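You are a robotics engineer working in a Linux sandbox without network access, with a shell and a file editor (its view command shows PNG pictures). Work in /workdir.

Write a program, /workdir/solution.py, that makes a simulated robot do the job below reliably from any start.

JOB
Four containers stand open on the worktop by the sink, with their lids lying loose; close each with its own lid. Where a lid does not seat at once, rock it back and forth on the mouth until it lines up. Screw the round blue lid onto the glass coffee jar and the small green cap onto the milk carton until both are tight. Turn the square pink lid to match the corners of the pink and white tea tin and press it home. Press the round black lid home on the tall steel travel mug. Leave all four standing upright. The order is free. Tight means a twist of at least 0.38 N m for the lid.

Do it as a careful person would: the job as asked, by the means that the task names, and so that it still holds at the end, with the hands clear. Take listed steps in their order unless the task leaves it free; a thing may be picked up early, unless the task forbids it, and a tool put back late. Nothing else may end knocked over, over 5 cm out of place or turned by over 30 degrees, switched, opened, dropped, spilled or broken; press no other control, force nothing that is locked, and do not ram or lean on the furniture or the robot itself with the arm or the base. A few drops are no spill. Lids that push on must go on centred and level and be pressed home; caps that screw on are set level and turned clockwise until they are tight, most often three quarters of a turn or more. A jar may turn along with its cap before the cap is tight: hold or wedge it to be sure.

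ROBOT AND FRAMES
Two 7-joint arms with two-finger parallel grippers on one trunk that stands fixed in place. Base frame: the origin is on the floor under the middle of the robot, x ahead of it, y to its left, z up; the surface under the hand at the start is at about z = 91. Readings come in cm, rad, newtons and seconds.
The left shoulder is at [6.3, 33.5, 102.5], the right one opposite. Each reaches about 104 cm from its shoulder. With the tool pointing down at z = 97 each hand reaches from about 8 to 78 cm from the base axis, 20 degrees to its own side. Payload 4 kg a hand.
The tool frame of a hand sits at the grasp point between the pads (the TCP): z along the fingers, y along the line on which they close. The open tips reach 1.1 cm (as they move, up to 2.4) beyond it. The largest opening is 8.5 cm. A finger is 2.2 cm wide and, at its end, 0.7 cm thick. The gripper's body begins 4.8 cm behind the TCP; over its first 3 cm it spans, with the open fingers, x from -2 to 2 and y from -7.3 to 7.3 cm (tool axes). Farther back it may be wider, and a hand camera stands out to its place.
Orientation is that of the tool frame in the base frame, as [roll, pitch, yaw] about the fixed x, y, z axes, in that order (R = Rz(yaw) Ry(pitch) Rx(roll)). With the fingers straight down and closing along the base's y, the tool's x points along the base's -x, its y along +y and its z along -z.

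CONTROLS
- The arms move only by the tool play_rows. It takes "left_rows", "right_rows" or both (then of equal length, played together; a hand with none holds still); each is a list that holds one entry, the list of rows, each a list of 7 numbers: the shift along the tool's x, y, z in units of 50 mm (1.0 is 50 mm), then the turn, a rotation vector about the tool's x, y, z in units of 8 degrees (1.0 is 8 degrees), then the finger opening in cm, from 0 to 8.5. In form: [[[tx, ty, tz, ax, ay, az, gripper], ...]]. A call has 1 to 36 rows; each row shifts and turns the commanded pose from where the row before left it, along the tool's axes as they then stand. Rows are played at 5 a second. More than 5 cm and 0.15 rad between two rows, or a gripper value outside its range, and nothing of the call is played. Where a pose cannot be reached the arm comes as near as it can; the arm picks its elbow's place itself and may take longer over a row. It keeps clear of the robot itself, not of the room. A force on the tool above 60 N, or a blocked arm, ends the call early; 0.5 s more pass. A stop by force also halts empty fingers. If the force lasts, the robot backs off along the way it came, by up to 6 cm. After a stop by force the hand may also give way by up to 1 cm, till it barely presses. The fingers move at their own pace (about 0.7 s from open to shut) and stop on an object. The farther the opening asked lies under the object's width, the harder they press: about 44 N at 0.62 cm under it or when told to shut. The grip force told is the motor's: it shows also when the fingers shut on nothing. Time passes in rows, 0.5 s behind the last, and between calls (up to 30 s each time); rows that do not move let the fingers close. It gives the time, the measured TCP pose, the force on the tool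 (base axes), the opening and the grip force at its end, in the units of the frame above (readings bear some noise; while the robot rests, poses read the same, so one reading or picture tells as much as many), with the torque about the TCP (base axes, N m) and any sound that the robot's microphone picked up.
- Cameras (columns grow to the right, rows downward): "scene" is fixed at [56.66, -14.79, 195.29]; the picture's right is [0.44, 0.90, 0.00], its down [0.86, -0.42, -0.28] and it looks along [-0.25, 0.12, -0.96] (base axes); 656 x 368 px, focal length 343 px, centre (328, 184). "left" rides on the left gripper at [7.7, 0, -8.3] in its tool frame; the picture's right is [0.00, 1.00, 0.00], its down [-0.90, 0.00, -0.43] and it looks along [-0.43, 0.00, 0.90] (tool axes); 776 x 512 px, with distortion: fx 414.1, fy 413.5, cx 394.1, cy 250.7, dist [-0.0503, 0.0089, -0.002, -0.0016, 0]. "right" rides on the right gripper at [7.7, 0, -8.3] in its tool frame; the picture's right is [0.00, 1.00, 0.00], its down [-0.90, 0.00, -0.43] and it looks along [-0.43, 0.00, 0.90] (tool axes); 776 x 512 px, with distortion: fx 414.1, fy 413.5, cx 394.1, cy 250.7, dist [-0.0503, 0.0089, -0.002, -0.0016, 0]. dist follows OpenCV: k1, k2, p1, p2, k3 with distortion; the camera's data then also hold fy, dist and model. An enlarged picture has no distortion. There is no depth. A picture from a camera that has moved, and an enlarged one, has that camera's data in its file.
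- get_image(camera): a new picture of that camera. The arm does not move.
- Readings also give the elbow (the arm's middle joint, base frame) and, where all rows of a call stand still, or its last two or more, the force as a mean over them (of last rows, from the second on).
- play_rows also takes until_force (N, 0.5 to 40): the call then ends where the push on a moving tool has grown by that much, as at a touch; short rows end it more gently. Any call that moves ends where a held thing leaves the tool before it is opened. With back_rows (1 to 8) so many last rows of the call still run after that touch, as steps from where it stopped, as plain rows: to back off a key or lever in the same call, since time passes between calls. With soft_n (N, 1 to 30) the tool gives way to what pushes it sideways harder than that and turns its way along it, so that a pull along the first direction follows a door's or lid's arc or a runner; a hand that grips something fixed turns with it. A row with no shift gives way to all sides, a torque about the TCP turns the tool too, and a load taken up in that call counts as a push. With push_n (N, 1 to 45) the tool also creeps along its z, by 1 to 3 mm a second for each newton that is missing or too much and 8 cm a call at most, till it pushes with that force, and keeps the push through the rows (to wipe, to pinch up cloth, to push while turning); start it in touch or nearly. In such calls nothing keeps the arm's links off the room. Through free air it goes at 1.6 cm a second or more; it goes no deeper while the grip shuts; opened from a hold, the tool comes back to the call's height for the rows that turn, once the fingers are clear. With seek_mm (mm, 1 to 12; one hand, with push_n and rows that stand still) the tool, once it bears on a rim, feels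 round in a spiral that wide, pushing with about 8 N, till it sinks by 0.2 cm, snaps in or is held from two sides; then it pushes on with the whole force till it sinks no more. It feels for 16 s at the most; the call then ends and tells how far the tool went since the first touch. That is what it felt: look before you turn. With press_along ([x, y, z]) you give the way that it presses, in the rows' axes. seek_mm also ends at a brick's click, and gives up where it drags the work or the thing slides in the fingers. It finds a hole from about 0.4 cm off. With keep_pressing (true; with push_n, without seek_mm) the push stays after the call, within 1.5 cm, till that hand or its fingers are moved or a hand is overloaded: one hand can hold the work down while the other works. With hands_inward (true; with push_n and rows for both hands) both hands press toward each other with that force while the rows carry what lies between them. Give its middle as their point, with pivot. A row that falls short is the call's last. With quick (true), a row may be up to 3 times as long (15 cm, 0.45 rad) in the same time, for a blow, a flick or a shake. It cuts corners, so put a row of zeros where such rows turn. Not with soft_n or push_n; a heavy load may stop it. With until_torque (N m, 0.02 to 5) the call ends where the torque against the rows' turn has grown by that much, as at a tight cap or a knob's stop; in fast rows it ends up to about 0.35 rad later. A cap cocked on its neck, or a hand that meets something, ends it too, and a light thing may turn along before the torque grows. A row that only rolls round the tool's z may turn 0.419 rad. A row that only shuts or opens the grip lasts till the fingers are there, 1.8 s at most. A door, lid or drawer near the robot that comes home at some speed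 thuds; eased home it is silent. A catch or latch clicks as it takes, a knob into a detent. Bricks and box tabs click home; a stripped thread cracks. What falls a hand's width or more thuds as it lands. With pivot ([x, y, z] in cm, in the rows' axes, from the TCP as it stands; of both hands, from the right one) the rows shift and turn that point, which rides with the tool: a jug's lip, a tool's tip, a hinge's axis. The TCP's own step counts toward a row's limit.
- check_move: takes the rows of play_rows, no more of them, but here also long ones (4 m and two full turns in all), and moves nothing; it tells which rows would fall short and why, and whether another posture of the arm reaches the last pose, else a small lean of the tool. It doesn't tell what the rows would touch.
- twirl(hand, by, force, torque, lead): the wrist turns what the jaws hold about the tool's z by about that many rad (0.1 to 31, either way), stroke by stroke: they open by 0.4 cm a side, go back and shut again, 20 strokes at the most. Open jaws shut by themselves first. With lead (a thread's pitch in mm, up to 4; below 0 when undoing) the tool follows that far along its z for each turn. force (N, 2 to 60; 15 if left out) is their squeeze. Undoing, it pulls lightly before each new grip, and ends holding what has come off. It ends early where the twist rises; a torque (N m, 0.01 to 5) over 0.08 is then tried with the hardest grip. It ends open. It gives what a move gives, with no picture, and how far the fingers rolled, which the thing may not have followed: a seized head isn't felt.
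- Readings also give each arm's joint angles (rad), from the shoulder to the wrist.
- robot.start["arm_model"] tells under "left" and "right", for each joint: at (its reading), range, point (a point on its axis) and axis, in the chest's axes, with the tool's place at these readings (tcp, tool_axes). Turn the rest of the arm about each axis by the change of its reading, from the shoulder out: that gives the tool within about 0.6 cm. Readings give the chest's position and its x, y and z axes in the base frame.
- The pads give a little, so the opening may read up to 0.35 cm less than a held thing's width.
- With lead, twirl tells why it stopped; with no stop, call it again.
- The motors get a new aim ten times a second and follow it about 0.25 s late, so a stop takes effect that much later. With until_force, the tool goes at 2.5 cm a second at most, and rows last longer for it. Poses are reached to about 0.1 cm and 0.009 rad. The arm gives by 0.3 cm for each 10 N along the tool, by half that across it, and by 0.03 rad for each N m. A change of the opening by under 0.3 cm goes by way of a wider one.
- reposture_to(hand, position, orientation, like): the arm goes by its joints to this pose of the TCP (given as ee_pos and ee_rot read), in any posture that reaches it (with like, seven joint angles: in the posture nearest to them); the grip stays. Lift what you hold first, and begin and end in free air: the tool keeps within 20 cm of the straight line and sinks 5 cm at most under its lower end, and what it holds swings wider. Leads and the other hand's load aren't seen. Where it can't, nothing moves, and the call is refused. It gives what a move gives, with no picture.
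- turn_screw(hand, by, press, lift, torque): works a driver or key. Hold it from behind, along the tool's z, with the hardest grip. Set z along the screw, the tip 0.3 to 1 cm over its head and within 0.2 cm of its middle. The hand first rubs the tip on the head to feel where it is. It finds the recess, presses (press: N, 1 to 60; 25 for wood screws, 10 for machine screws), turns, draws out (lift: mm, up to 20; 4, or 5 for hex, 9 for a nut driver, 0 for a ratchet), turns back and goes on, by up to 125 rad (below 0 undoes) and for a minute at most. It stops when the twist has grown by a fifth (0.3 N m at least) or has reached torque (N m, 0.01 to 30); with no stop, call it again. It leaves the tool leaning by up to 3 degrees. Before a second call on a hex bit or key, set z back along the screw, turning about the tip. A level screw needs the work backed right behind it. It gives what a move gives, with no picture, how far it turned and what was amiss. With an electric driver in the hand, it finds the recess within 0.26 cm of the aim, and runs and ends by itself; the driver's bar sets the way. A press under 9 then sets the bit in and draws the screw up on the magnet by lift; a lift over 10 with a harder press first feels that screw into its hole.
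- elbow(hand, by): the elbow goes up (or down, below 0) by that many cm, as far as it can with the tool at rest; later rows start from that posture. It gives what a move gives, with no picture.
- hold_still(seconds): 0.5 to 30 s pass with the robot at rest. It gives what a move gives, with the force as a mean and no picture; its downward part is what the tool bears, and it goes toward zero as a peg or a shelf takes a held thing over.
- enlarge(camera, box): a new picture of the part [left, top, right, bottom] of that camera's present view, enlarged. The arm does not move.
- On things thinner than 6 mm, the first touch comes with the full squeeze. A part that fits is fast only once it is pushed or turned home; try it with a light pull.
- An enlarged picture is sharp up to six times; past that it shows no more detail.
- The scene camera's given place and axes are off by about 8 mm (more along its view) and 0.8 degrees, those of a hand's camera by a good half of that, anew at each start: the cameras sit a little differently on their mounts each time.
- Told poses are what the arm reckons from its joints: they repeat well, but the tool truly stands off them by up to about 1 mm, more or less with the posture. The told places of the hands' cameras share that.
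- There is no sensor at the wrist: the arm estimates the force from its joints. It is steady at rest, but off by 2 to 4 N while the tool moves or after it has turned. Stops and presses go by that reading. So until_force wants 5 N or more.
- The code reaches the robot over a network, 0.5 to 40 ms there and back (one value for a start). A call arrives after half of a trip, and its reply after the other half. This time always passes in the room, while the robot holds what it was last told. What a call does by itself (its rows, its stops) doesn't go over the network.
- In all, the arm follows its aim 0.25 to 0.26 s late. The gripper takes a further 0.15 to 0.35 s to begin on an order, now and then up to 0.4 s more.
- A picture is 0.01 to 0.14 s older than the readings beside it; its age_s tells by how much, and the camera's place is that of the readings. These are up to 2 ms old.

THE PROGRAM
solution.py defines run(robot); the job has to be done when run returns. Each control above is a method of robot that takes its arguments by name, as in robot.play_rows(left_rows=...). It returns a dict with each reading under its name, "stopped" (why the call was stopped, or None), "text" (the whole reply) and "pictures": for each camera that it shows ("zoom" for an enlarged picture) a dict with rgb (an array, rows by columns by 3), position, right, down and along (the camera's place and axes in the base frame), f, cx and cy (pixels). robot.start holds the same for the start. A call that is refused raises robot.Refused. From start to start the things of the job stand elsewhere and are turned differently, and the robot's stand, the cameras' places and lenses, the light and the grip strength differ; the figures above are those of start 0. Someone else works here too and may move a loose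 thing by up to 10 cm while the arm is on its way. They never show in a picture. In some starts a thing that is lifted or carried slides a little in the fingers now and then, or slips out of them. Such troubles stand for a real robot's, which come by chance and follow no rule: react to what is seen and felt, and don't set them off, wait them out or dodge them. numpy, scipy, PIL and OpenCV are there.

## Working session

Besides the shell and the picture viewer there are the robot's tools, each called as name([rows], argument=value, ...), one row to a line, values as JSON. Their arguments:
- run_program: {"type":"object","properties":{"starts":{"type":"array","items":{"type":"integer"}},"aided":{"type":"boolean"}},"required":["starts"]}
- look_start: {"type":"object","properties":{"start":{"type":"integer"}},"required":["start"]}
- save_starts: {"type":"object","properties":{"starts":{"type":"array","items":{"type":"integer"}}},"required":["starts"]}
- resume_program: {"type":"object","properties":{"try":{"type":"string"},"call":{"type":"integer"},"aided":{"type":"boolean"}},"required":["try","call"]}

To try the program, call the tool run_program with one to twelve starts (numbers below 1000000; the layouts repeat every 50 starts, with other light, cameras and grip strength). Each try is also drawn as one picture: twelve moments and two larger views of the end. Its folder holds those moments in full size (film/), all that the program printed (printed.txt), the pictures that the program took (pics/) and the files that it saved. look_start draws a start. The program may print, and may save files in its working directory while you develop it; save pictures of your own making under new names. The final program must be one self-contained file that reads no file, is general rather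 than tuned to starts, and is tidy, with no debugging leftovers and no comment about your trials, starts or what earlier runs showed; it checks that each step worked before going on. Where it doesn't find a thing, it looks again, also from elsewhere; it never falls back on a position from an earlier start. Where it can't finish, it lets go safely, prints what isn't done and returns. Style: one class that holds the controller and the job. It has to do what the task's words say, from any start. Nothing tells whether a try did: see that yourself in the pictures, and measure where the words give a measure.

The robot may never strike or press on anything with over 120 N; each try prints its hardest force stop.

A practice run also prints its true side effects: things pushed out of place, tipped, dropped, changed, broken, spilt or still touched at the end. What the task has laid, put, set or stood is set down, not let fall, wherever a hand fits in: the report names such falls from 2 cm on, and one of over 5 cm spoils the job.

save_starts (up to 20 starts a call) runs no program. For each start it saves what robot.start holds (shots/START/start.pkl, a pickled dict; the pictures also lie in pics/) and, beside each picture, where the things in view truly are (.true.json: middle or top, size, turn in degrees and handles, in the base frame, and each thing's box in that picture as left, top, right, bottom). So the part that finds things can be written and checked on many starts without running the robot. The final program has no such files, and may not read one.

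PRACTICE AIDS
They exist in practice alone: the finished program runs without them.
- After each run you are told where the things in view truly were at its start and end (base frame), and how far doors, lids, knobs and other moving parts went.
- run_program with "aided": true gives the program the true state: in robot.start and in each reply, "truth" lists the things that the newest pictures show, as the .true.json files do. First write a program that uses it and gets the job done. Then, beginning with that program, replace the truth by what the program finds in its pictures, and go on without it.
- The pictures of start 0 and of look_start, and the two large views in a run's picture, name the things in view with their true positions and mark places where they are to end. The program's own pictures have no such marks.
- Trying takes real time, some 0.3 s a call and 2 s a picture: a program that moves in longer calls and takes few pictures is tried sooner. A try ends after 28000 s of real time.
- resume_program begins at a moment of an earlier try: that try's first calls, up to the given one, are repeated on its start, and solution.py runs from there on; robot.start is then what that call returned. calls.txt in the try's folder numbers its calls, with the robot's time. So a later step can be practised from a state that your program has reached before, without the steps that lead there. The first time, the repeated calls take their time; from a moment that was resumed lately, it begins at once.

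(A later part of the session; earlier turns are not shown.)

```bash
cd /workdir && ls -la . src tmp runs | head -150 && cat tmp/planrand.txt | tail -30
```

```text
.:
total 68
drwxr-xr-x  9 agent agent 4096 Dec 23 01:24 .
drwxr-xr-x 22 root  root  4096 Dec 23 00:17 ..
drwxr-xr-x  2 agent agent 4096 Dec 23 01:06 __pycache__
-rw-r--r--  1 agent agent 1054 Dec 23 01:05 kin.py
-rwxr-xr-x  1 agent agent  133 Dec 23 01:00 last.sh
-rw-r--r--  1 agent agent 4949 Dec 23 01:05 lib.py
-rw-r--r--  1 agent agent  554 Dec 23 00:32 mont.py
drwxr-xr-x  2 agent agent 4096 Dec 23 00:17 pics
drwxr-xr-x 23 agent agent 4096 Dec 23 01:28 runs
drwxr-xr-x 22 agent agent 4096 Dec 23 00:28 shots
-rw-r--r--  1 agent agent 1995 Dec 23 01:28 solution.py
drwxr-xr-x  2 agent agent 4096 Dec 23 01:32 src
drwxr-xr-x  3 agent agent 4096 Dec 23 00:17 start0
drwxr-xr-x  2 agent agent 4096 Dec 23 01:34 tmp
-rw-r--r--  1 agent agent 1357 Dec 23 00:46 vis.py

runs:
total 92
drwxr-xr-x 23 agent agent 4096 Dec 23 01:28 .
drwxr-xr-x  9 agent agent 4096 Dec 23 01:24 ..
drwxr-xr-x  4 agent agent 4096 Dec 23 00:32 002_start0
drwxr-xr-x  4 agent agent 4096 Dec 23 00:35 003_start0
drwxr-xr-x  4 agent agent 4096 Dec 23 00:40 004_start0
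drwxr-xr-x  4 agent agent 4096 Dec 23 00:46 005_start0
drwxr-xr-x  4 agent agent 4096 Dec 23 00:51 006_start50
drwxr-xr-x  4 agent agent 4096 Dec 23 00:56 007_start50
drwxr-xr-x  4 agent agent 4096 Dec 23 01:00 008_start50
drwxr-xr-x  4 agent agent 4096 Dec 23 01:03 009_start50
drwxr-xr-x  4 agent agent 4096 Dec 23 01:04 010_start50
drwxr-xr-x  4 agent agent 4096 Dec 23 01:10 011_start57
drwxr-xr-x  4 agent agent 4096 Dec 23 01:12 012_start100
drwxr-xr-x  4 agent agent 4096 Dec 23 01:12 012_start101
drwxr-xr-x  4 agent agent 4096 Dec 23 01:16 012_start102
drwxr-xr-x  4 agent agent 4096 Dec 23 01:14 012_start103
drwxr-xr-x  4 agent agent 4096 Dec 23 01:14 012_start105
drwxr-xr-x  4 agent agent 4096 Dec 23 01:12 012_start106
drwxr-xr-x  4 agent agent 4096 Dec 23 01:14 012_start108
drwxr-xr-x  4 agent agent 4096 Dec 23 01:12 012_start109
drwxr-xr-x  4 agent agent 4096 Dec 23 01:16 012_start110
drwxr-xr-x  4 agent agent 4096 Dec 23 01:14 012_start119
drwxr-xr-x  4 agent agent 4096 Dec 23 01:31 013_start112

src:
total 44
drwxr-xr-x 2 agent agent  4096 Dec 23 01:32 .
drwxr-xr-x 9 agent agent  4096 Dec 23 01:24 ..
-rw-r--r-- 1 agent agent  3411 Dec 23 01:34 a_head.py
-rw-r--r-- 1 agent agent  7767 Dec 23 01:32 b_arm.py
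-rw-r--r-- 1 agent agent 11682 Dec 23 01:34 c_see.py
-rw-r--r-- 1 agent agent 11814 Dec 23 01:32 d_plan.py

tmp:
total 103836
drwxr-xr-x 2 agent agent     4096 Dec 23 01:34 .
drwxr-xr-x 9 agent agent     4096 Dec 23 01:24 ..
-rw-r--r-- 1 agent agent   458492 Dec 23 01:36 a.png
-rw-r--r-- 1 agent agent  3351354 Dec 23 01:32 b.png
-rw-r--r-- 1 agent agent     2955 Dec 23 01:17 ba.py
-rw-r--r-- 1 agent agent      894 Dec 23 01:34 det.py
-rw-r--r-- 1 agent agent      928 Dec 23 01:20 f1.py
-rw-r--r-- 1 agent agent     3946 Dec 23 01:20 f2.py
-rw-r--r-- 1 agent agent     2270 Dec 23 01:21 f3.py
-rw-r--r-- 1 agent agent      641 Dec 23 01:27 f4.py
-rw-r--r-- 1 agent agent      764 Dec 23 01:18 lay.py
-rw-r--r-- 1 agent agent    30005 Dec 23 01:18 layouts.pkl
-rw-r--r-- 1 agent agent     1406 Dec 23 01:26 plandiag.py
-rw-r--r-- 1 agent agent      720 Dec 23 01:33 planrand.py
-rw-r--r-- 1 agent agent     6320 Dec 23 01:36 planrand.txt
-rw-r--r-- 1 agent agent     2190 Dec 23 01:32 plantest.py
-rw-r--r-- 1 agent agent     1106 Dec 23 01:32 prof.py
-rw-r--r-- 1 agent agent  3449894 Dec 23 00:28 sc0.png
-rw-r--r-- 1 agent agent  3443068 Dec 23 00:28 sc1.png
-rw-r--r-- 1 agent agent     1542 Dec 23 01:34 seelib.py
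-rw-r--r-- 1 agent agent 95513468 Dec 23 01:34 surv.pkl
-rw-r--r-- 1 agent agent      847 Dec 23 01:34 surv.py
0 t58,-21 m60,3 j43,3 c44,-11 s68,-29 pin r 22 90>-42 31 c3.6 | bla r 22 75>30 20 c1.5 | blu l 22 -90>-30 20 c1.1 | HOLD l [-90, 0, 73, 7, 0] T 15 110 40 r3.0 c4.6 | gre r 12 75>45 20 c0.8 | HOLD r [-180, 0, 75, 16, 0] T 15 -22 75 r3.1 c3.9 7s
1 t64,-26 m74,18 j54,-17 c52,-2 s78,-25 pin r 22 90>-3 25 c3.3 | bla l 22 -75>-15 20 c1.9 | blu r 12 45>30 20 c0.9 | HOLD r [60, 0, 87, 7, 0] T 28 -70 40 r2.6 c6.5 | gre r 22 60>45 20 c1.0 | HOLD l [-360, 0, 75, 7, 0] T 15 75 120 r4.3 c3.0 7s
2 t77,-15 m48,17 j52,-25 c64,5 s82,-25 pink NONE | bla r 32 45>45 20 c2.1 | blu r 12 45>15 20 c0.8 | HOLD l [-50, 0, 87, 7, 0] T 15 -8 75 r2.5 c3.7 | gre l 22 -60>-15 20 c1.3 | HOLD r [-360, 0, 62, 7, 0] T 28 22 75 r1.6 c4.8 7s
3 t61,-23 m55,25 j63,-11 c67,9 s78,-26 pin r 12 90>22 20 c1.8 | bla l 12 -45>-15 20 c1.1 | blu r 22 45>30 20 c1.3 | HOLD l [-30, 0, 87, 7, 0] T 15 8 75 r2.8 c4.3 | gre l 22 -75>-15 20 c1.4 | HOLD r [90, -30, 88, 12, 1] T 28 22 75 r5.5 c5.6 6s
4 t62,-16 m65,18 j49,-2 c48,15 s73,-25 pin r 22 90>-14 20 c1.8 | bla l 12 -75>-15 20 c1.5 | blu r 12 45>45 20 c0.9 | HOLD r [80, 0, 87, 7, 0] T 15 -68 75 r3.1 c3.7 | gre l 12 -75>0 20 c0.8 | HOLD l [-180, 0, 62, 16, 0] T 40 95 40 r2.5 c5.1 7s
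5 t42,-24 m49,2 j37,-9 c52,15 s68,-24 pin r 0 -90>-32 20 c2.5 | bla r 22 75>30 20 c1.7 | blu l 32 -75>-60 20 c1.9 | HOLD l [-90, 0, 73, 7, 0] T 15 110 40 r3.0 c5.5 | gre l 12 -75>0 20 c0.9 | HOLD r [-90, 60, 60, 12, 1] T 15 38 75 r2.7 c5.5 7s
6 t58,-33 m67,14 j66,-20 c40,-3 s73,-32 pin r 22 90>32 20 c2.0 | bla l 22 -90>-30 20 c1.6 | blu r 22 105>15 20 c2.0 | HOLD l [-60, 0, 87, 7, 0] T 15 -10 40 r2.0 c5.5 | gre l 32 -75>-60 20 c2.2 | HOLD l [-540, 0, 62, 7, 0] T 15 98 75 r2.6 c4.6 6s
7 t53,-21 m61,8 j40,-9 c47,9 s68,-18 pin r 22 90>39 20 c2.2 | bla l 12 -105>-45 20 c2.2 | blu r 12 45>30 20 c0.9 | HOLD r [80, 0, 87, 7, 0] T 15 -68 75 r3.1 c4.5 | gre l 12 -75>-15 20 c0.8 | HOLD l [-360, 0, 75, 10, 0] T 28 98 75 r3.7 c3.8 7s
8 t67,-31 m60,8 j49,-10 c77,6 s78,-33 pin r 32 90>-42 20 c2.7 | bla l 22 -60>-30 20 c1.4 | blu r 22 -30>75 20 c1.3 | HOLD r [90, 0, 87, 7, 0] T 15 -52 75 r3.5 c3.7 | gre l 42 -90>0 20 c2.3 | HOLD l [-90, -15, 88, 12, 1] T 52 68 75 r4.6 c6.5 7s
9 t49,-33 m42,19 j48,-16 c45,3 s63,-25 pin r 22 90>27 20 c2.0 | bla r 22 75>45 20 c1.5 | blu r 12 90>30 20 c0.9 | HOLD l [-120, 0, 73, 7, 0] T 15 80 40 r3.0 c6.5 | gre l 12 -90>-15 20 c0.9 | HOLD r [90, 45, 45, 16, 1] T 40 -52 75 r2.7 c5.9 8s
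10 t65,-29 m51,5 j70,5 c63,-11 s80,-25 pin r 22 90>33 20 c1.8 | bla l 12 -45>-45 20 c1.2 | blu l 32 -75>0 20 c1.7 | HOLD l [-90, 0, 87, 10, 0] T 40 50 40 r1.2 c6.9 | gre r 22 60>30 20 c1.2 | HOLD l [0, 0, 62, 7, 0] T 28 68 75 r2.2 c4.4 6s
11 t58,-15 m55,23 j69,12 c51,4 s69,-20 pin l 32 -90>-30 20 c2.2 | bla l 12 -75>-30 20 c1.3 | blu l 22 -90>0 20 c1.4 | HOLD l [-90, 0, 87, 7, 0] T 40 35 40 r0.9 c8.0 | gre l 12 -75>-30 20 c1.0 | HOLD r [-360, 0, 62, 7, 0] T 28 22 75 r1.8 c4.1 7s
12 t51,-10 m67,10 j39,-16 c39,14 s68,-26 pin r 22 90>-30 20 c3.2 | bla l 22 -105>-15 20 c2.5 | blu r 12 30>15 20 c1.0 | HOLD r [90, 0, 87, 7, 0] T 15 -52 75 r3.5 c3.7 | gre l 12 -30>-15 20 c0.8 | HOLD r [-360, 0, 75, 16, 0] T 15 0 120 r3.1 c3.8 7s
13 t64,-21 m49,26 j48,-5 c64,-6 s78,-28 pin r 12 90>-23 20 c3.5 | bla l 12 -30>-15 20 c1.6 | blu l 22 -30>-15 20 c1.7 | HOLD r [90, 0, 87, 7, 0] T 15 -52 75 r3.5 c3.6 | gre r 22 30>30 20 c1.3 | HOLD r [0, 0, 88, 16, 0] T 28 -25 40 r3.2 c5.1 7s
14 t55,-23 m57,22 j50,-9 c55,3 s68,-28 pin r 12 90>4 20 c2.2 | bla l 12 -105>-30 20 c1.6 | blu r 12 60>60 20 c1.1 | HOLD l [-30, 0, 73, 7, 0] T 15 -10 40 r1.8 c6.8 | gre l 22 -90>-15 20 c1.1 | HOLD r [0, 0, 62, 7, 0] T 15 8 75 r2.7 c4.2 7s
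15 t57,-24 m49,13 j66,2 c41,-3 s73,-26 pin r 22 90>21 20 c1.7 | bla l 12 -75>-60 20 c1.3 | blu r 32 0>45 20 c2.3 | HOLD l [-90, 0, 87, 10, 0] T 40 65 40 r2.4 c5.4 | gre l 32 -90>-60 20 c1.6 | HOLD r [0, 0, 62, 16, 0] T 28 -22 75 r3.1 c3.9 7s
16 t57,-27 m62,25 j64,-16 c56,2 s73,-25 pin r 22 90>28 20 c1.7 | bla l 12 -75>-15 20 c1.4 | blu r 22 75>-15 20 c1.6 | HOLD l [-30, 0, 87, 7, 0] T 15 -10 40 r4.2 c6.2 | gre l 22 -75>-15 20 c1.1 | HOLD l [0, 0, 62, 16, 0] T 40 80 40 r3.1 c4.4 6s
17 t56,-27 m48,7 j49,-16 c63,-2 s73,-27 pin r 12 90>22 20 c2.3 | bla l 12 -75>-60 20 c1.3 | blu r 12 45>30 20 c0.8 | HOLD l [-40, 0, 87, 7, 0] T 15 -8 75 r2.5 c3.9 | gre r 22 60>45 20 c1.4 | HOLD r [90, -30, 45, 12, 1] T 40 -22 75 r2.7 c6.6 7s
18 t55,-20 m66,17 j58,3 c67,-9 s73,-26 pin r 12 90>17 20 c1.5 | bla l 12 -75>-15 20 c1.6 | blu l 22 -90>-15 20 c1.2 | HOLD r [-10, 0, 80, 7, 0] T 15 5 40 r2.5 c4.8 | gre r 22 60>30 20 c1.5 | HOLD r [-270, 0, 60, 16, 1] T 40 -40 40 r2.3 c7.1 7s
19 t52,-19 m62,26 j67,-5 c77,20 s82,-20 pin r 22 0>-9 20 c1.9 | bla l 12 -45>-15 20 c1.3 | blu r 22 45>45 20 c1.5 | HOLD r [90, 0, 87, 7, 0] T 40 -55 40 r4.0 c4.7 | gre l 32 -90>0 20 c1.8 | HOLD r [-90, -15, 88, 12, 1] T 40 22 75 r3.5 c6.2 6s
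20 t56,-30 m60,8 j39,9 c46,-19 s68,-29 pin r 22 90>-8 25 c3.5 | bla l 22 30>-45 20 c1.8 | blu l 22 -90>-15 20 c1.0 | HOLD l [-90, 0, 87, 10, 0] T 28 112 75 r2.8 c4.0 | gre r 12 90>30 20 c0.8 | HOLD l [-540, 0, 62, 16, 0] T 28 82 75 r3.1 c4.5 7s
21 t67,-29 m70,19 j59,-16 c54,-1 s78,-25 pin r 32 90>37 20 c2.6 | bla l 22 -75>-15 20 c1.6 | blu r 12 45>30 20 c1.3 | HOLD r [60, 0, 87, 10, 0] T 28 -55 40 r1.9 c7.9 | gre r 22 60>45 20 c1.1 | HOLD l [-360, 0, 75, 7, 0] T 15 68 75 r4.3 c3.3 6s
22 t76,-13 m53,20 j57,-16 c62,9 s82,-25 pin r 32 90>-26 25 c3.0 | bla l 12 -45>-30 20 c1.1 | blu r 12 45>30 20 c1.0 | HOLD l [-40, 0, 87, 7, 0] T 15 -8 75 r2.5 c4.0 | gre l 22 -60>-15 20 c1.1 | HOLD r [-180, 0, 75, 7, 0] T 28 22 75 r4.5 c3.4 7s
23 t67,-28 m49,25 j61,-6 c63,9 s78,-26 pin r 32 90>65 20 c2.7 | bla l 12 -30>-15 20 c1.8 | blu r 22 45>45 20 c1.3 | HOLD l [-20, 0, 87, 7, 0] T 15 22 75 r2.5 c5.7 | gre l 22 -75>-15 20 c1.2 | HOLD r [-90, 45, 75, 12, 1] T 15 -8 75 r5.9 c5.4 6s
24 t53,-20 m59,21 j47,-6 c45,16 s73,-25 pin r 12 90>-24 20 c1.5 | bla l 22 45>-60 20 c1.8 | blu r 12 60>45 20 c0.8 | HOLD l [-30, 0, 64, 7, 0] T 0 -10 40 r1.7 c7.3 | gre l 12 -30>-15 20 c0.7 | HOLD r [-270, 75, 60, 12, 1] T 15 -68 75 r4.0 c5.0 7s
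25 t44,-19 m52,6 j38,-7 c57,17 s68,-24 pin r 12 90>67 20 c2.4 | bla r 22 75>30 20 c1.7 | blu r 22 30>60 20 c1.6 | HOLD l [-90, 0, 73, 7, 0] T 15 110 40 r3.0 c4.0 | gre l 12 -75>-15 20 c1.0 | HOLD l [-180, 0, 75, 7, 0] T 40 82 75 r3.3 c4.3 7s
```

```bash
cd /workdir && cat src/a_head.py src/b_arm.py
```

```text
"""Close four containers, each with its own lid.

The hand cameras find the things. One hand sets a lid on its mouth; a push-on lid is then pressed
home, a screw lid is turned tight while the other hand holds the container.

Lengths are in cm, angles in degrees. A place is [x, y, z, yaw] of the middle of a thing's foot.
A pose is [x, y, z, heading, lean, bank] of a TCP: the heading is the side that the hand's camera is
on, the lean tips the fingers toward that side, and the bank tips the line on which they close.
"""
import itertools
from types import SimpleNamespace

import cv2
import numpy as np
from scipy.ndimage import gaussian_filter1d, map_coordinates
from scipy.optimize import least_squares
from scipy.spatial.transform import Rotation

TABLE_Z = 91.0
TRAVEL_Z = 120.0
WIDE = 8.5
SIDES = {'left': 1, 'right': -1}
OTHER = {'left': 'right', 'right': 'left'}
PARKED = {hand: np.array([28.0, 50.0 * side, 124.0, 0.0, 10.0, 0.0]) for hand, side in SIDES.items()}

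CONTAINER_OF = {'pink': 'tin', 'black': 'mug', 'blue': 'jar', 'green': 'carton'}

# Each thing as an upright box with rounded corners: half length, half width, corner radius, height.
BULK = {
    'pink': (4.1, 4.1, 1.5, 1.8), 'black': (4.1, 4.1, 4.1, 3.0), 'blue': (3.3, 3.3, 3.3, 2.6),
    'green': (1.35, 1.35, 1.35, 1.1), 'tin': (3.7, 3.7, 1.2, 11.3), 'mug': (4.0, 4.0, 4.0, 15.3),
    'jar': (4.0, 4.0, 4.0, 16.3), 'carton': (4.5, 3.05, 0.0, 20.3), 'soap': (3.2, 3.8, 1.0, 20.5),
    'bottle': (3.2, 3.2, 3.2, 21.6),
}

# Height of the fingertips over a lid's foot while they hold it.
GRIP_RISE = {'pink': 0.3, 'black': 1.0, 'blue': 0.4, 'green': 0.2}

# How far a lid's foot lies under the rim once it is seated, and once it is home.
SEATED = {'pink': 1.1, 'black': 0.5, 'blue': 1.95, 'green': 0.5}
HOME = {'pink': 1.5, 'black': 0.8, 'blue': 2.25, 'green': 0.75}

CELL = 0.25
PERIOD = {'pink': 90, 'tin': 90, 'carton': 180}
TINTS = {'blue': (-1, 0, 1), 'green': (-1, 2, -1), 'pink': (1.2, -1.5, 0.3), 'dark': (-0.3, -0.4, -0.3),
         'line': (0.5, 0.5, 0.5), 'yellow': (0.5, 0.5, -1), 'lime': (0, 2, -2)}

# How each thing looks from above. An outline is (tint inside, half length, half width, corner radius,
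# height of its far side, height of its near side); the patch is (colour, half size, height).
LOOKS = {
    'pink': SimpleNamespace(outlines=[('pink', 4.05, 4.05, 1.5, 1.6, 0.1)], patch=('pink', 4.0, 1.5)),
    'black': SimpleNamespace(outlines=[('dark', 4.1, 4.1, 4.1, 2.1, 0.8)], patch=('dark', 2.8, 2.5)),
    'blue': SimpleNamespace(outlines=[('blue', 3.2, 3.2, 3.2, 2.4, 0.0)], patch=('blue', 2.2, 2.5)),
    'green': SimpleNamespace(outlines=[('green', 1.33, 1.33, 1.33, 0.9, 0.0)], patch=('green', 0.9, 1.0)),
    'tin': SimpleNamespace(outlines=[('dark', 3.55, 3.55, 1.2, 11.3, 11.3)], patch=('dark', 2.8, 11.3)),
    'mug': SimpleNamespace(outlines=[('dark', 3.6, 3.6, 3.6, 15.2, 15.2)], patch=('dark', 2.6, 15.2)),
    'jar': SimpleNamespace(outlines=[('line', 3.0, 3.0, 3.0, 16.2, 16.2), ('dark', 4.0, 4.0, 4.0, 10.0, 1.0)],
                           patch=('dark', 2.5, 11.0)),
    'carton': SimpleNamespace(outlines=[('green', 4.35, 3.0, 0.1, 19.2, 19.2)], patch=('green', 3.0, 19.2)),
    'soap': SimpleNamespace(outlines=[('lime', 2.3, 3.8, 0.8, 12.5, 0.3)], patch=('lime', 2.5, 11.0)),
    'bottle': SimpleNamespace(outlines=[('yellow', 1.55, 1.55, 1.55, 21.5, 20.0)], patch=('yellow', 1.0, 21.3)),
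}


# ---------------------------------------------------------------- poses and arm geometry

def tool_axes(pose):
    """The tool's axes, as columns, for one pose or a stack of them."""
    turn = Rotation.from_euler('ZXY', pose[..., [3, 5, 4]] * [1, 1, -1], degrees=True)
    return turn.as_matrix() * [1, -1, -1]


def pose_of(position, axes, heading):
    """The pose of a tool frame, with its heading wound as near as may be to the given one."""
    turn, bank, lean = Rotation.from_matrix(axes * [1, -1, -1]).as_euler('ZXY', degrees=True)
    return np.r_[position, heading + wrapped(turn - heading), -lean, bank]


def wrapped(angle, period=360):
    return (angle + period / 2) % period - period / 2


def shifted(pose, offset):
    """The pose moved by an offset in its own axes."""
    moved = np.array(pose, float)
    moved[..., :3] += np.einsum('...ij,...j->...i', tool_axes(moved), offset)
    return moved


def raised(pose, by):
    return pose + np.array([0, 0, by, 0, 0, 0])


def aloft(pose):
    """The pose lifted to where the hand passes over everything on the worktop."""
    high = np.array(pose, float)
    high[..., 2] = np.maximum(high[..., 2], TRAVEL_Z)
    return high


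def posed(point, heading, lean, offset):
    """The pose with this heading and lean that has its tool point `offset` at `point`."""
    return shifted(np.stack(np.broadcast_arrays(*point[:3], heading, lean, 0), -1), -np.asarray(offset))


def swung(pose, centre, by):
    """The pose turned clockwise about the upright line through `centre`."""
    turned = np.array(pose, float)
    arm = (turned[..., 0] - centre[0] + 1j * (turned[..., 1] - centre[1])) * np.exp(-1j * np.radians(by))
    turned[..., 0], turned[..., 1] = centre[0] + arm.real, centre[1] + arm.imag
    turned[..., 3] -= by
    return turned


def tip_reach(opening):
    """How far the fingertips stand beyond the TCP."""
    return np.sqrt(5.715 ** 2 - (opening / 2 - 0.54) ** 2) - 3.25


def point_under_tips(opening, lean, gap):
    """The tool point that lies `gap` under the lowest part of the leaning fingertips."""
    sin, cos = np.sin(np.radians(lean)), np.cos(np.radians(lean))
    across = -0.77 * np.clip(np.divide(lean, 30), -1, 1)
    drop = gap + (1.1 - abs(across)) * abs(sin)
    return np.stack([across - drop * sin, 0 * sin, tip_reach(opening) + drop * cos], -1)


def grip_point(lid, lean):
    """Where the foot of a held lid belongs, in the tool's axes."""
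    return point_under_tips(2 * BULK[lid][0], lean, GRIP_RISE[lid])


def sight_point(distance):
    """A tool point that the camera sees past whatever the fingers hold."""
    return np.array([7.7, 0, -8.3]) + np.multiply.outer(distance, [-0.14, 0, 0.99])


def arm_frames(arm, joints):
    """TCPs, tool axes, joint points and joint axes for a stack of joint readings."""
    turn = np.tile(np.eye(3), (len(joints), 1, 1))
    shift = np.tile(arm.chest, (len(joints), 1))
    points, axes = [], []
    for point, axis, angle in zip(arm.point, arm.axis, (joints - arm.at).T[:, :, None, None]):
        points.append(turn @ point + shift)
        axes.append(turn @ axis)
        cross = np.cross(np.eye(3), axis / np.linalg.norm(axis))
        turn = turn @ (np.eye(3) + np.sin(angle) * cross + (1 - np.cos(angle)) * (cross @ cross))
        shift = points[-1] - turn @ point
    return turn @ arm.tcp + shift, turn @ arm.tool_axes.T, np.stack(points, 1), np.stack(axes, 1)


def follow(arm, joints, position, axes):
    """Least joint motion to nearby tool frames: the new joints, what is still missing, and the joint points."""
    for _ in range(3):
        tcp, now, points, spins = arm_frames(arm, joints)
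        miss = np.c_[(position - tcp) / 30, np.cross(now, axes, axis=1).sum(2) / 2]
        rates = np.concatenate([np.cross(spins, tcp[:, None] - points) / 30, spins], 2)
        step = rates @ np.linalg.solve(rates.transpose(0, 2, 1) @ rates + 1e-3 * np.eye(6), miss[..., None])
        joints = np.clip(joints + step[..., 0], *arm.range.T)
    return joints, 30 * np.linalg.norm(miss, axis=1), points


def hand_balls(opening):
    """Balls [x, y, z, radius] in the tool's axes: those meant to touch the work, and the rest of the hand."""
    half, tip = opening / 2, tip_reach(opening)
    pads = [(0, side * (half + 0.4), tip - back, 1.2) for side in (1, -1) for back in (1.0, 2.8)]
    body = [(0, 0, -10.5, 3.9), (0, 0, -14, 4.0), (0, 0, -18, 4.1), (0, 0, -22, 4.3), (0, 0, -26.5, 4.6),
            (0, 0, -31, 5.3), (8.3, 0, -9.5, 2.1), (5.7, 0, -15, 2.7), (-3.6, 0, -9.7, 2.3)]
    for side in (1, -1):
        body += [(0, side * (half + 1.2), tip - 4.9, 2.0), (0, side * (4.4 + 0.18 * half), tip - 8.5, 2.1),
                 (0, side * 1.8, -7.2, 2.4), (5.5, side * 3, -15, 2.6)]
    return np.array(pads), np.array(body)


def link_balls(points):
    """Balls along the upper arm and the forearm, for stacks of joint points."""
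    shoulder, elbow, wrist = points[:, 1], points[:, 3], points[:, 5]
    centres = np.concatenate([np.linspace(elbow, shoulder, 6)[:4], np.linspace(elbow, wrist, 6)[1:5]])
    return np.concatenate([centres, np.full((*centres.shape[:2], 1), 5.3)], 2).transpose(1, 0, 2)


def carried(balls, position, axes):
    """Balls given in a stack of frames, in the base frame."""
    centres = position[:, None] + balls[:, :3] @ axes.transpose(0, 2, 1)
    return np.concatenate([centres, np.broadcast_to(balls[:, 3:], (*centres.shape[:2], 1))], 2)


def outline(half_x, half_y, corner, count):
    """Points evenly along a rounded rectangle, and their outward normals."""
    angles = np.linspace(0.001, 2 * np.pi + 0.001, 241)
    normals = np.c_[np.cos(angles), np.sin(angles)]
    points = np.sign(normals) * [half_x - corner, half_y - corner] + corner * normals
    along = np.r_[0, np.cumsum(np.linalg.norm(np.diff(points, axis=0), axis=1))]
    even = (np.arange(count) + 0.5) * along[-1] / count
    both = np.stack([np.interp(even, along, column) for column in np.c_[points, normals].T], 1)
    return both[:, :2], both[:, 2:]


def lid_balls(lid):
    half, _, corner, height = BULK[lid]
    ball = height / 2
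    ring = outline(half - ball, half - ball, corner - ball, 12)[0]
    return np.c_[ring, np.full((12, 2), ball)]


def box_gap(balls, boxes):
    """Least gap between each set of balls and the boxes [x, y, yaw, half x, half y, corner, bottom, top]."""
    gap = np.full(len(balls), 99.0)
    for x, y, yaw, half_x, half_y, corner, bottom, top in boxes:
        flat = (balls[..., 0] - x + 1j * (balls[..., 1] - y)) * np.exp(-1j * np.radians(yaw))
        aside = np.hypot(np.maximum(abs(flat.real) - half_x + corner, 0),
                         np.maximum(abs(flat.imag) - half_y + corner, 0)) - corner
        above = np.maximum(balls[..., 2] - top, bottom - balls[..., 2])
        gap = np.minimum(gap, (np.hypot(np.maximum(aside, 0), np.maximum(above, 0)) - balls[..., 3]).min(1))
    return gap


def ball_gap(balls, others):
    """Least gap between each set of balls and one other set."""
    centres, rest = balls[..., :3], others[:, :3]
    squares = (centres ** 2).sum(-1)[..., None] + (rest ** 2).sum(-1) - 2 * centres @ rest.T
    return (np.sqrt(np.maximum(squares, 0)) - balls[..., 3:] - others[:, 3]).min((-1, -2))


def choices(*values):
    """Every combination of the values, as one array for each."""
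    return np.array(list(itertools.product(*values)), float).T


def stage(pose, opening, near=(), load=None, about=None):
    """A leg of a planned motion.

    `near` names the things that the pads may touch on it, `load` is a held lid with its grip point,
    and `about` is the centre of a leg that swings rather than goes straight.
    """
    return SimpleNamespace(pose=pose, opening=opening, near=near, load=load, about=about)
```

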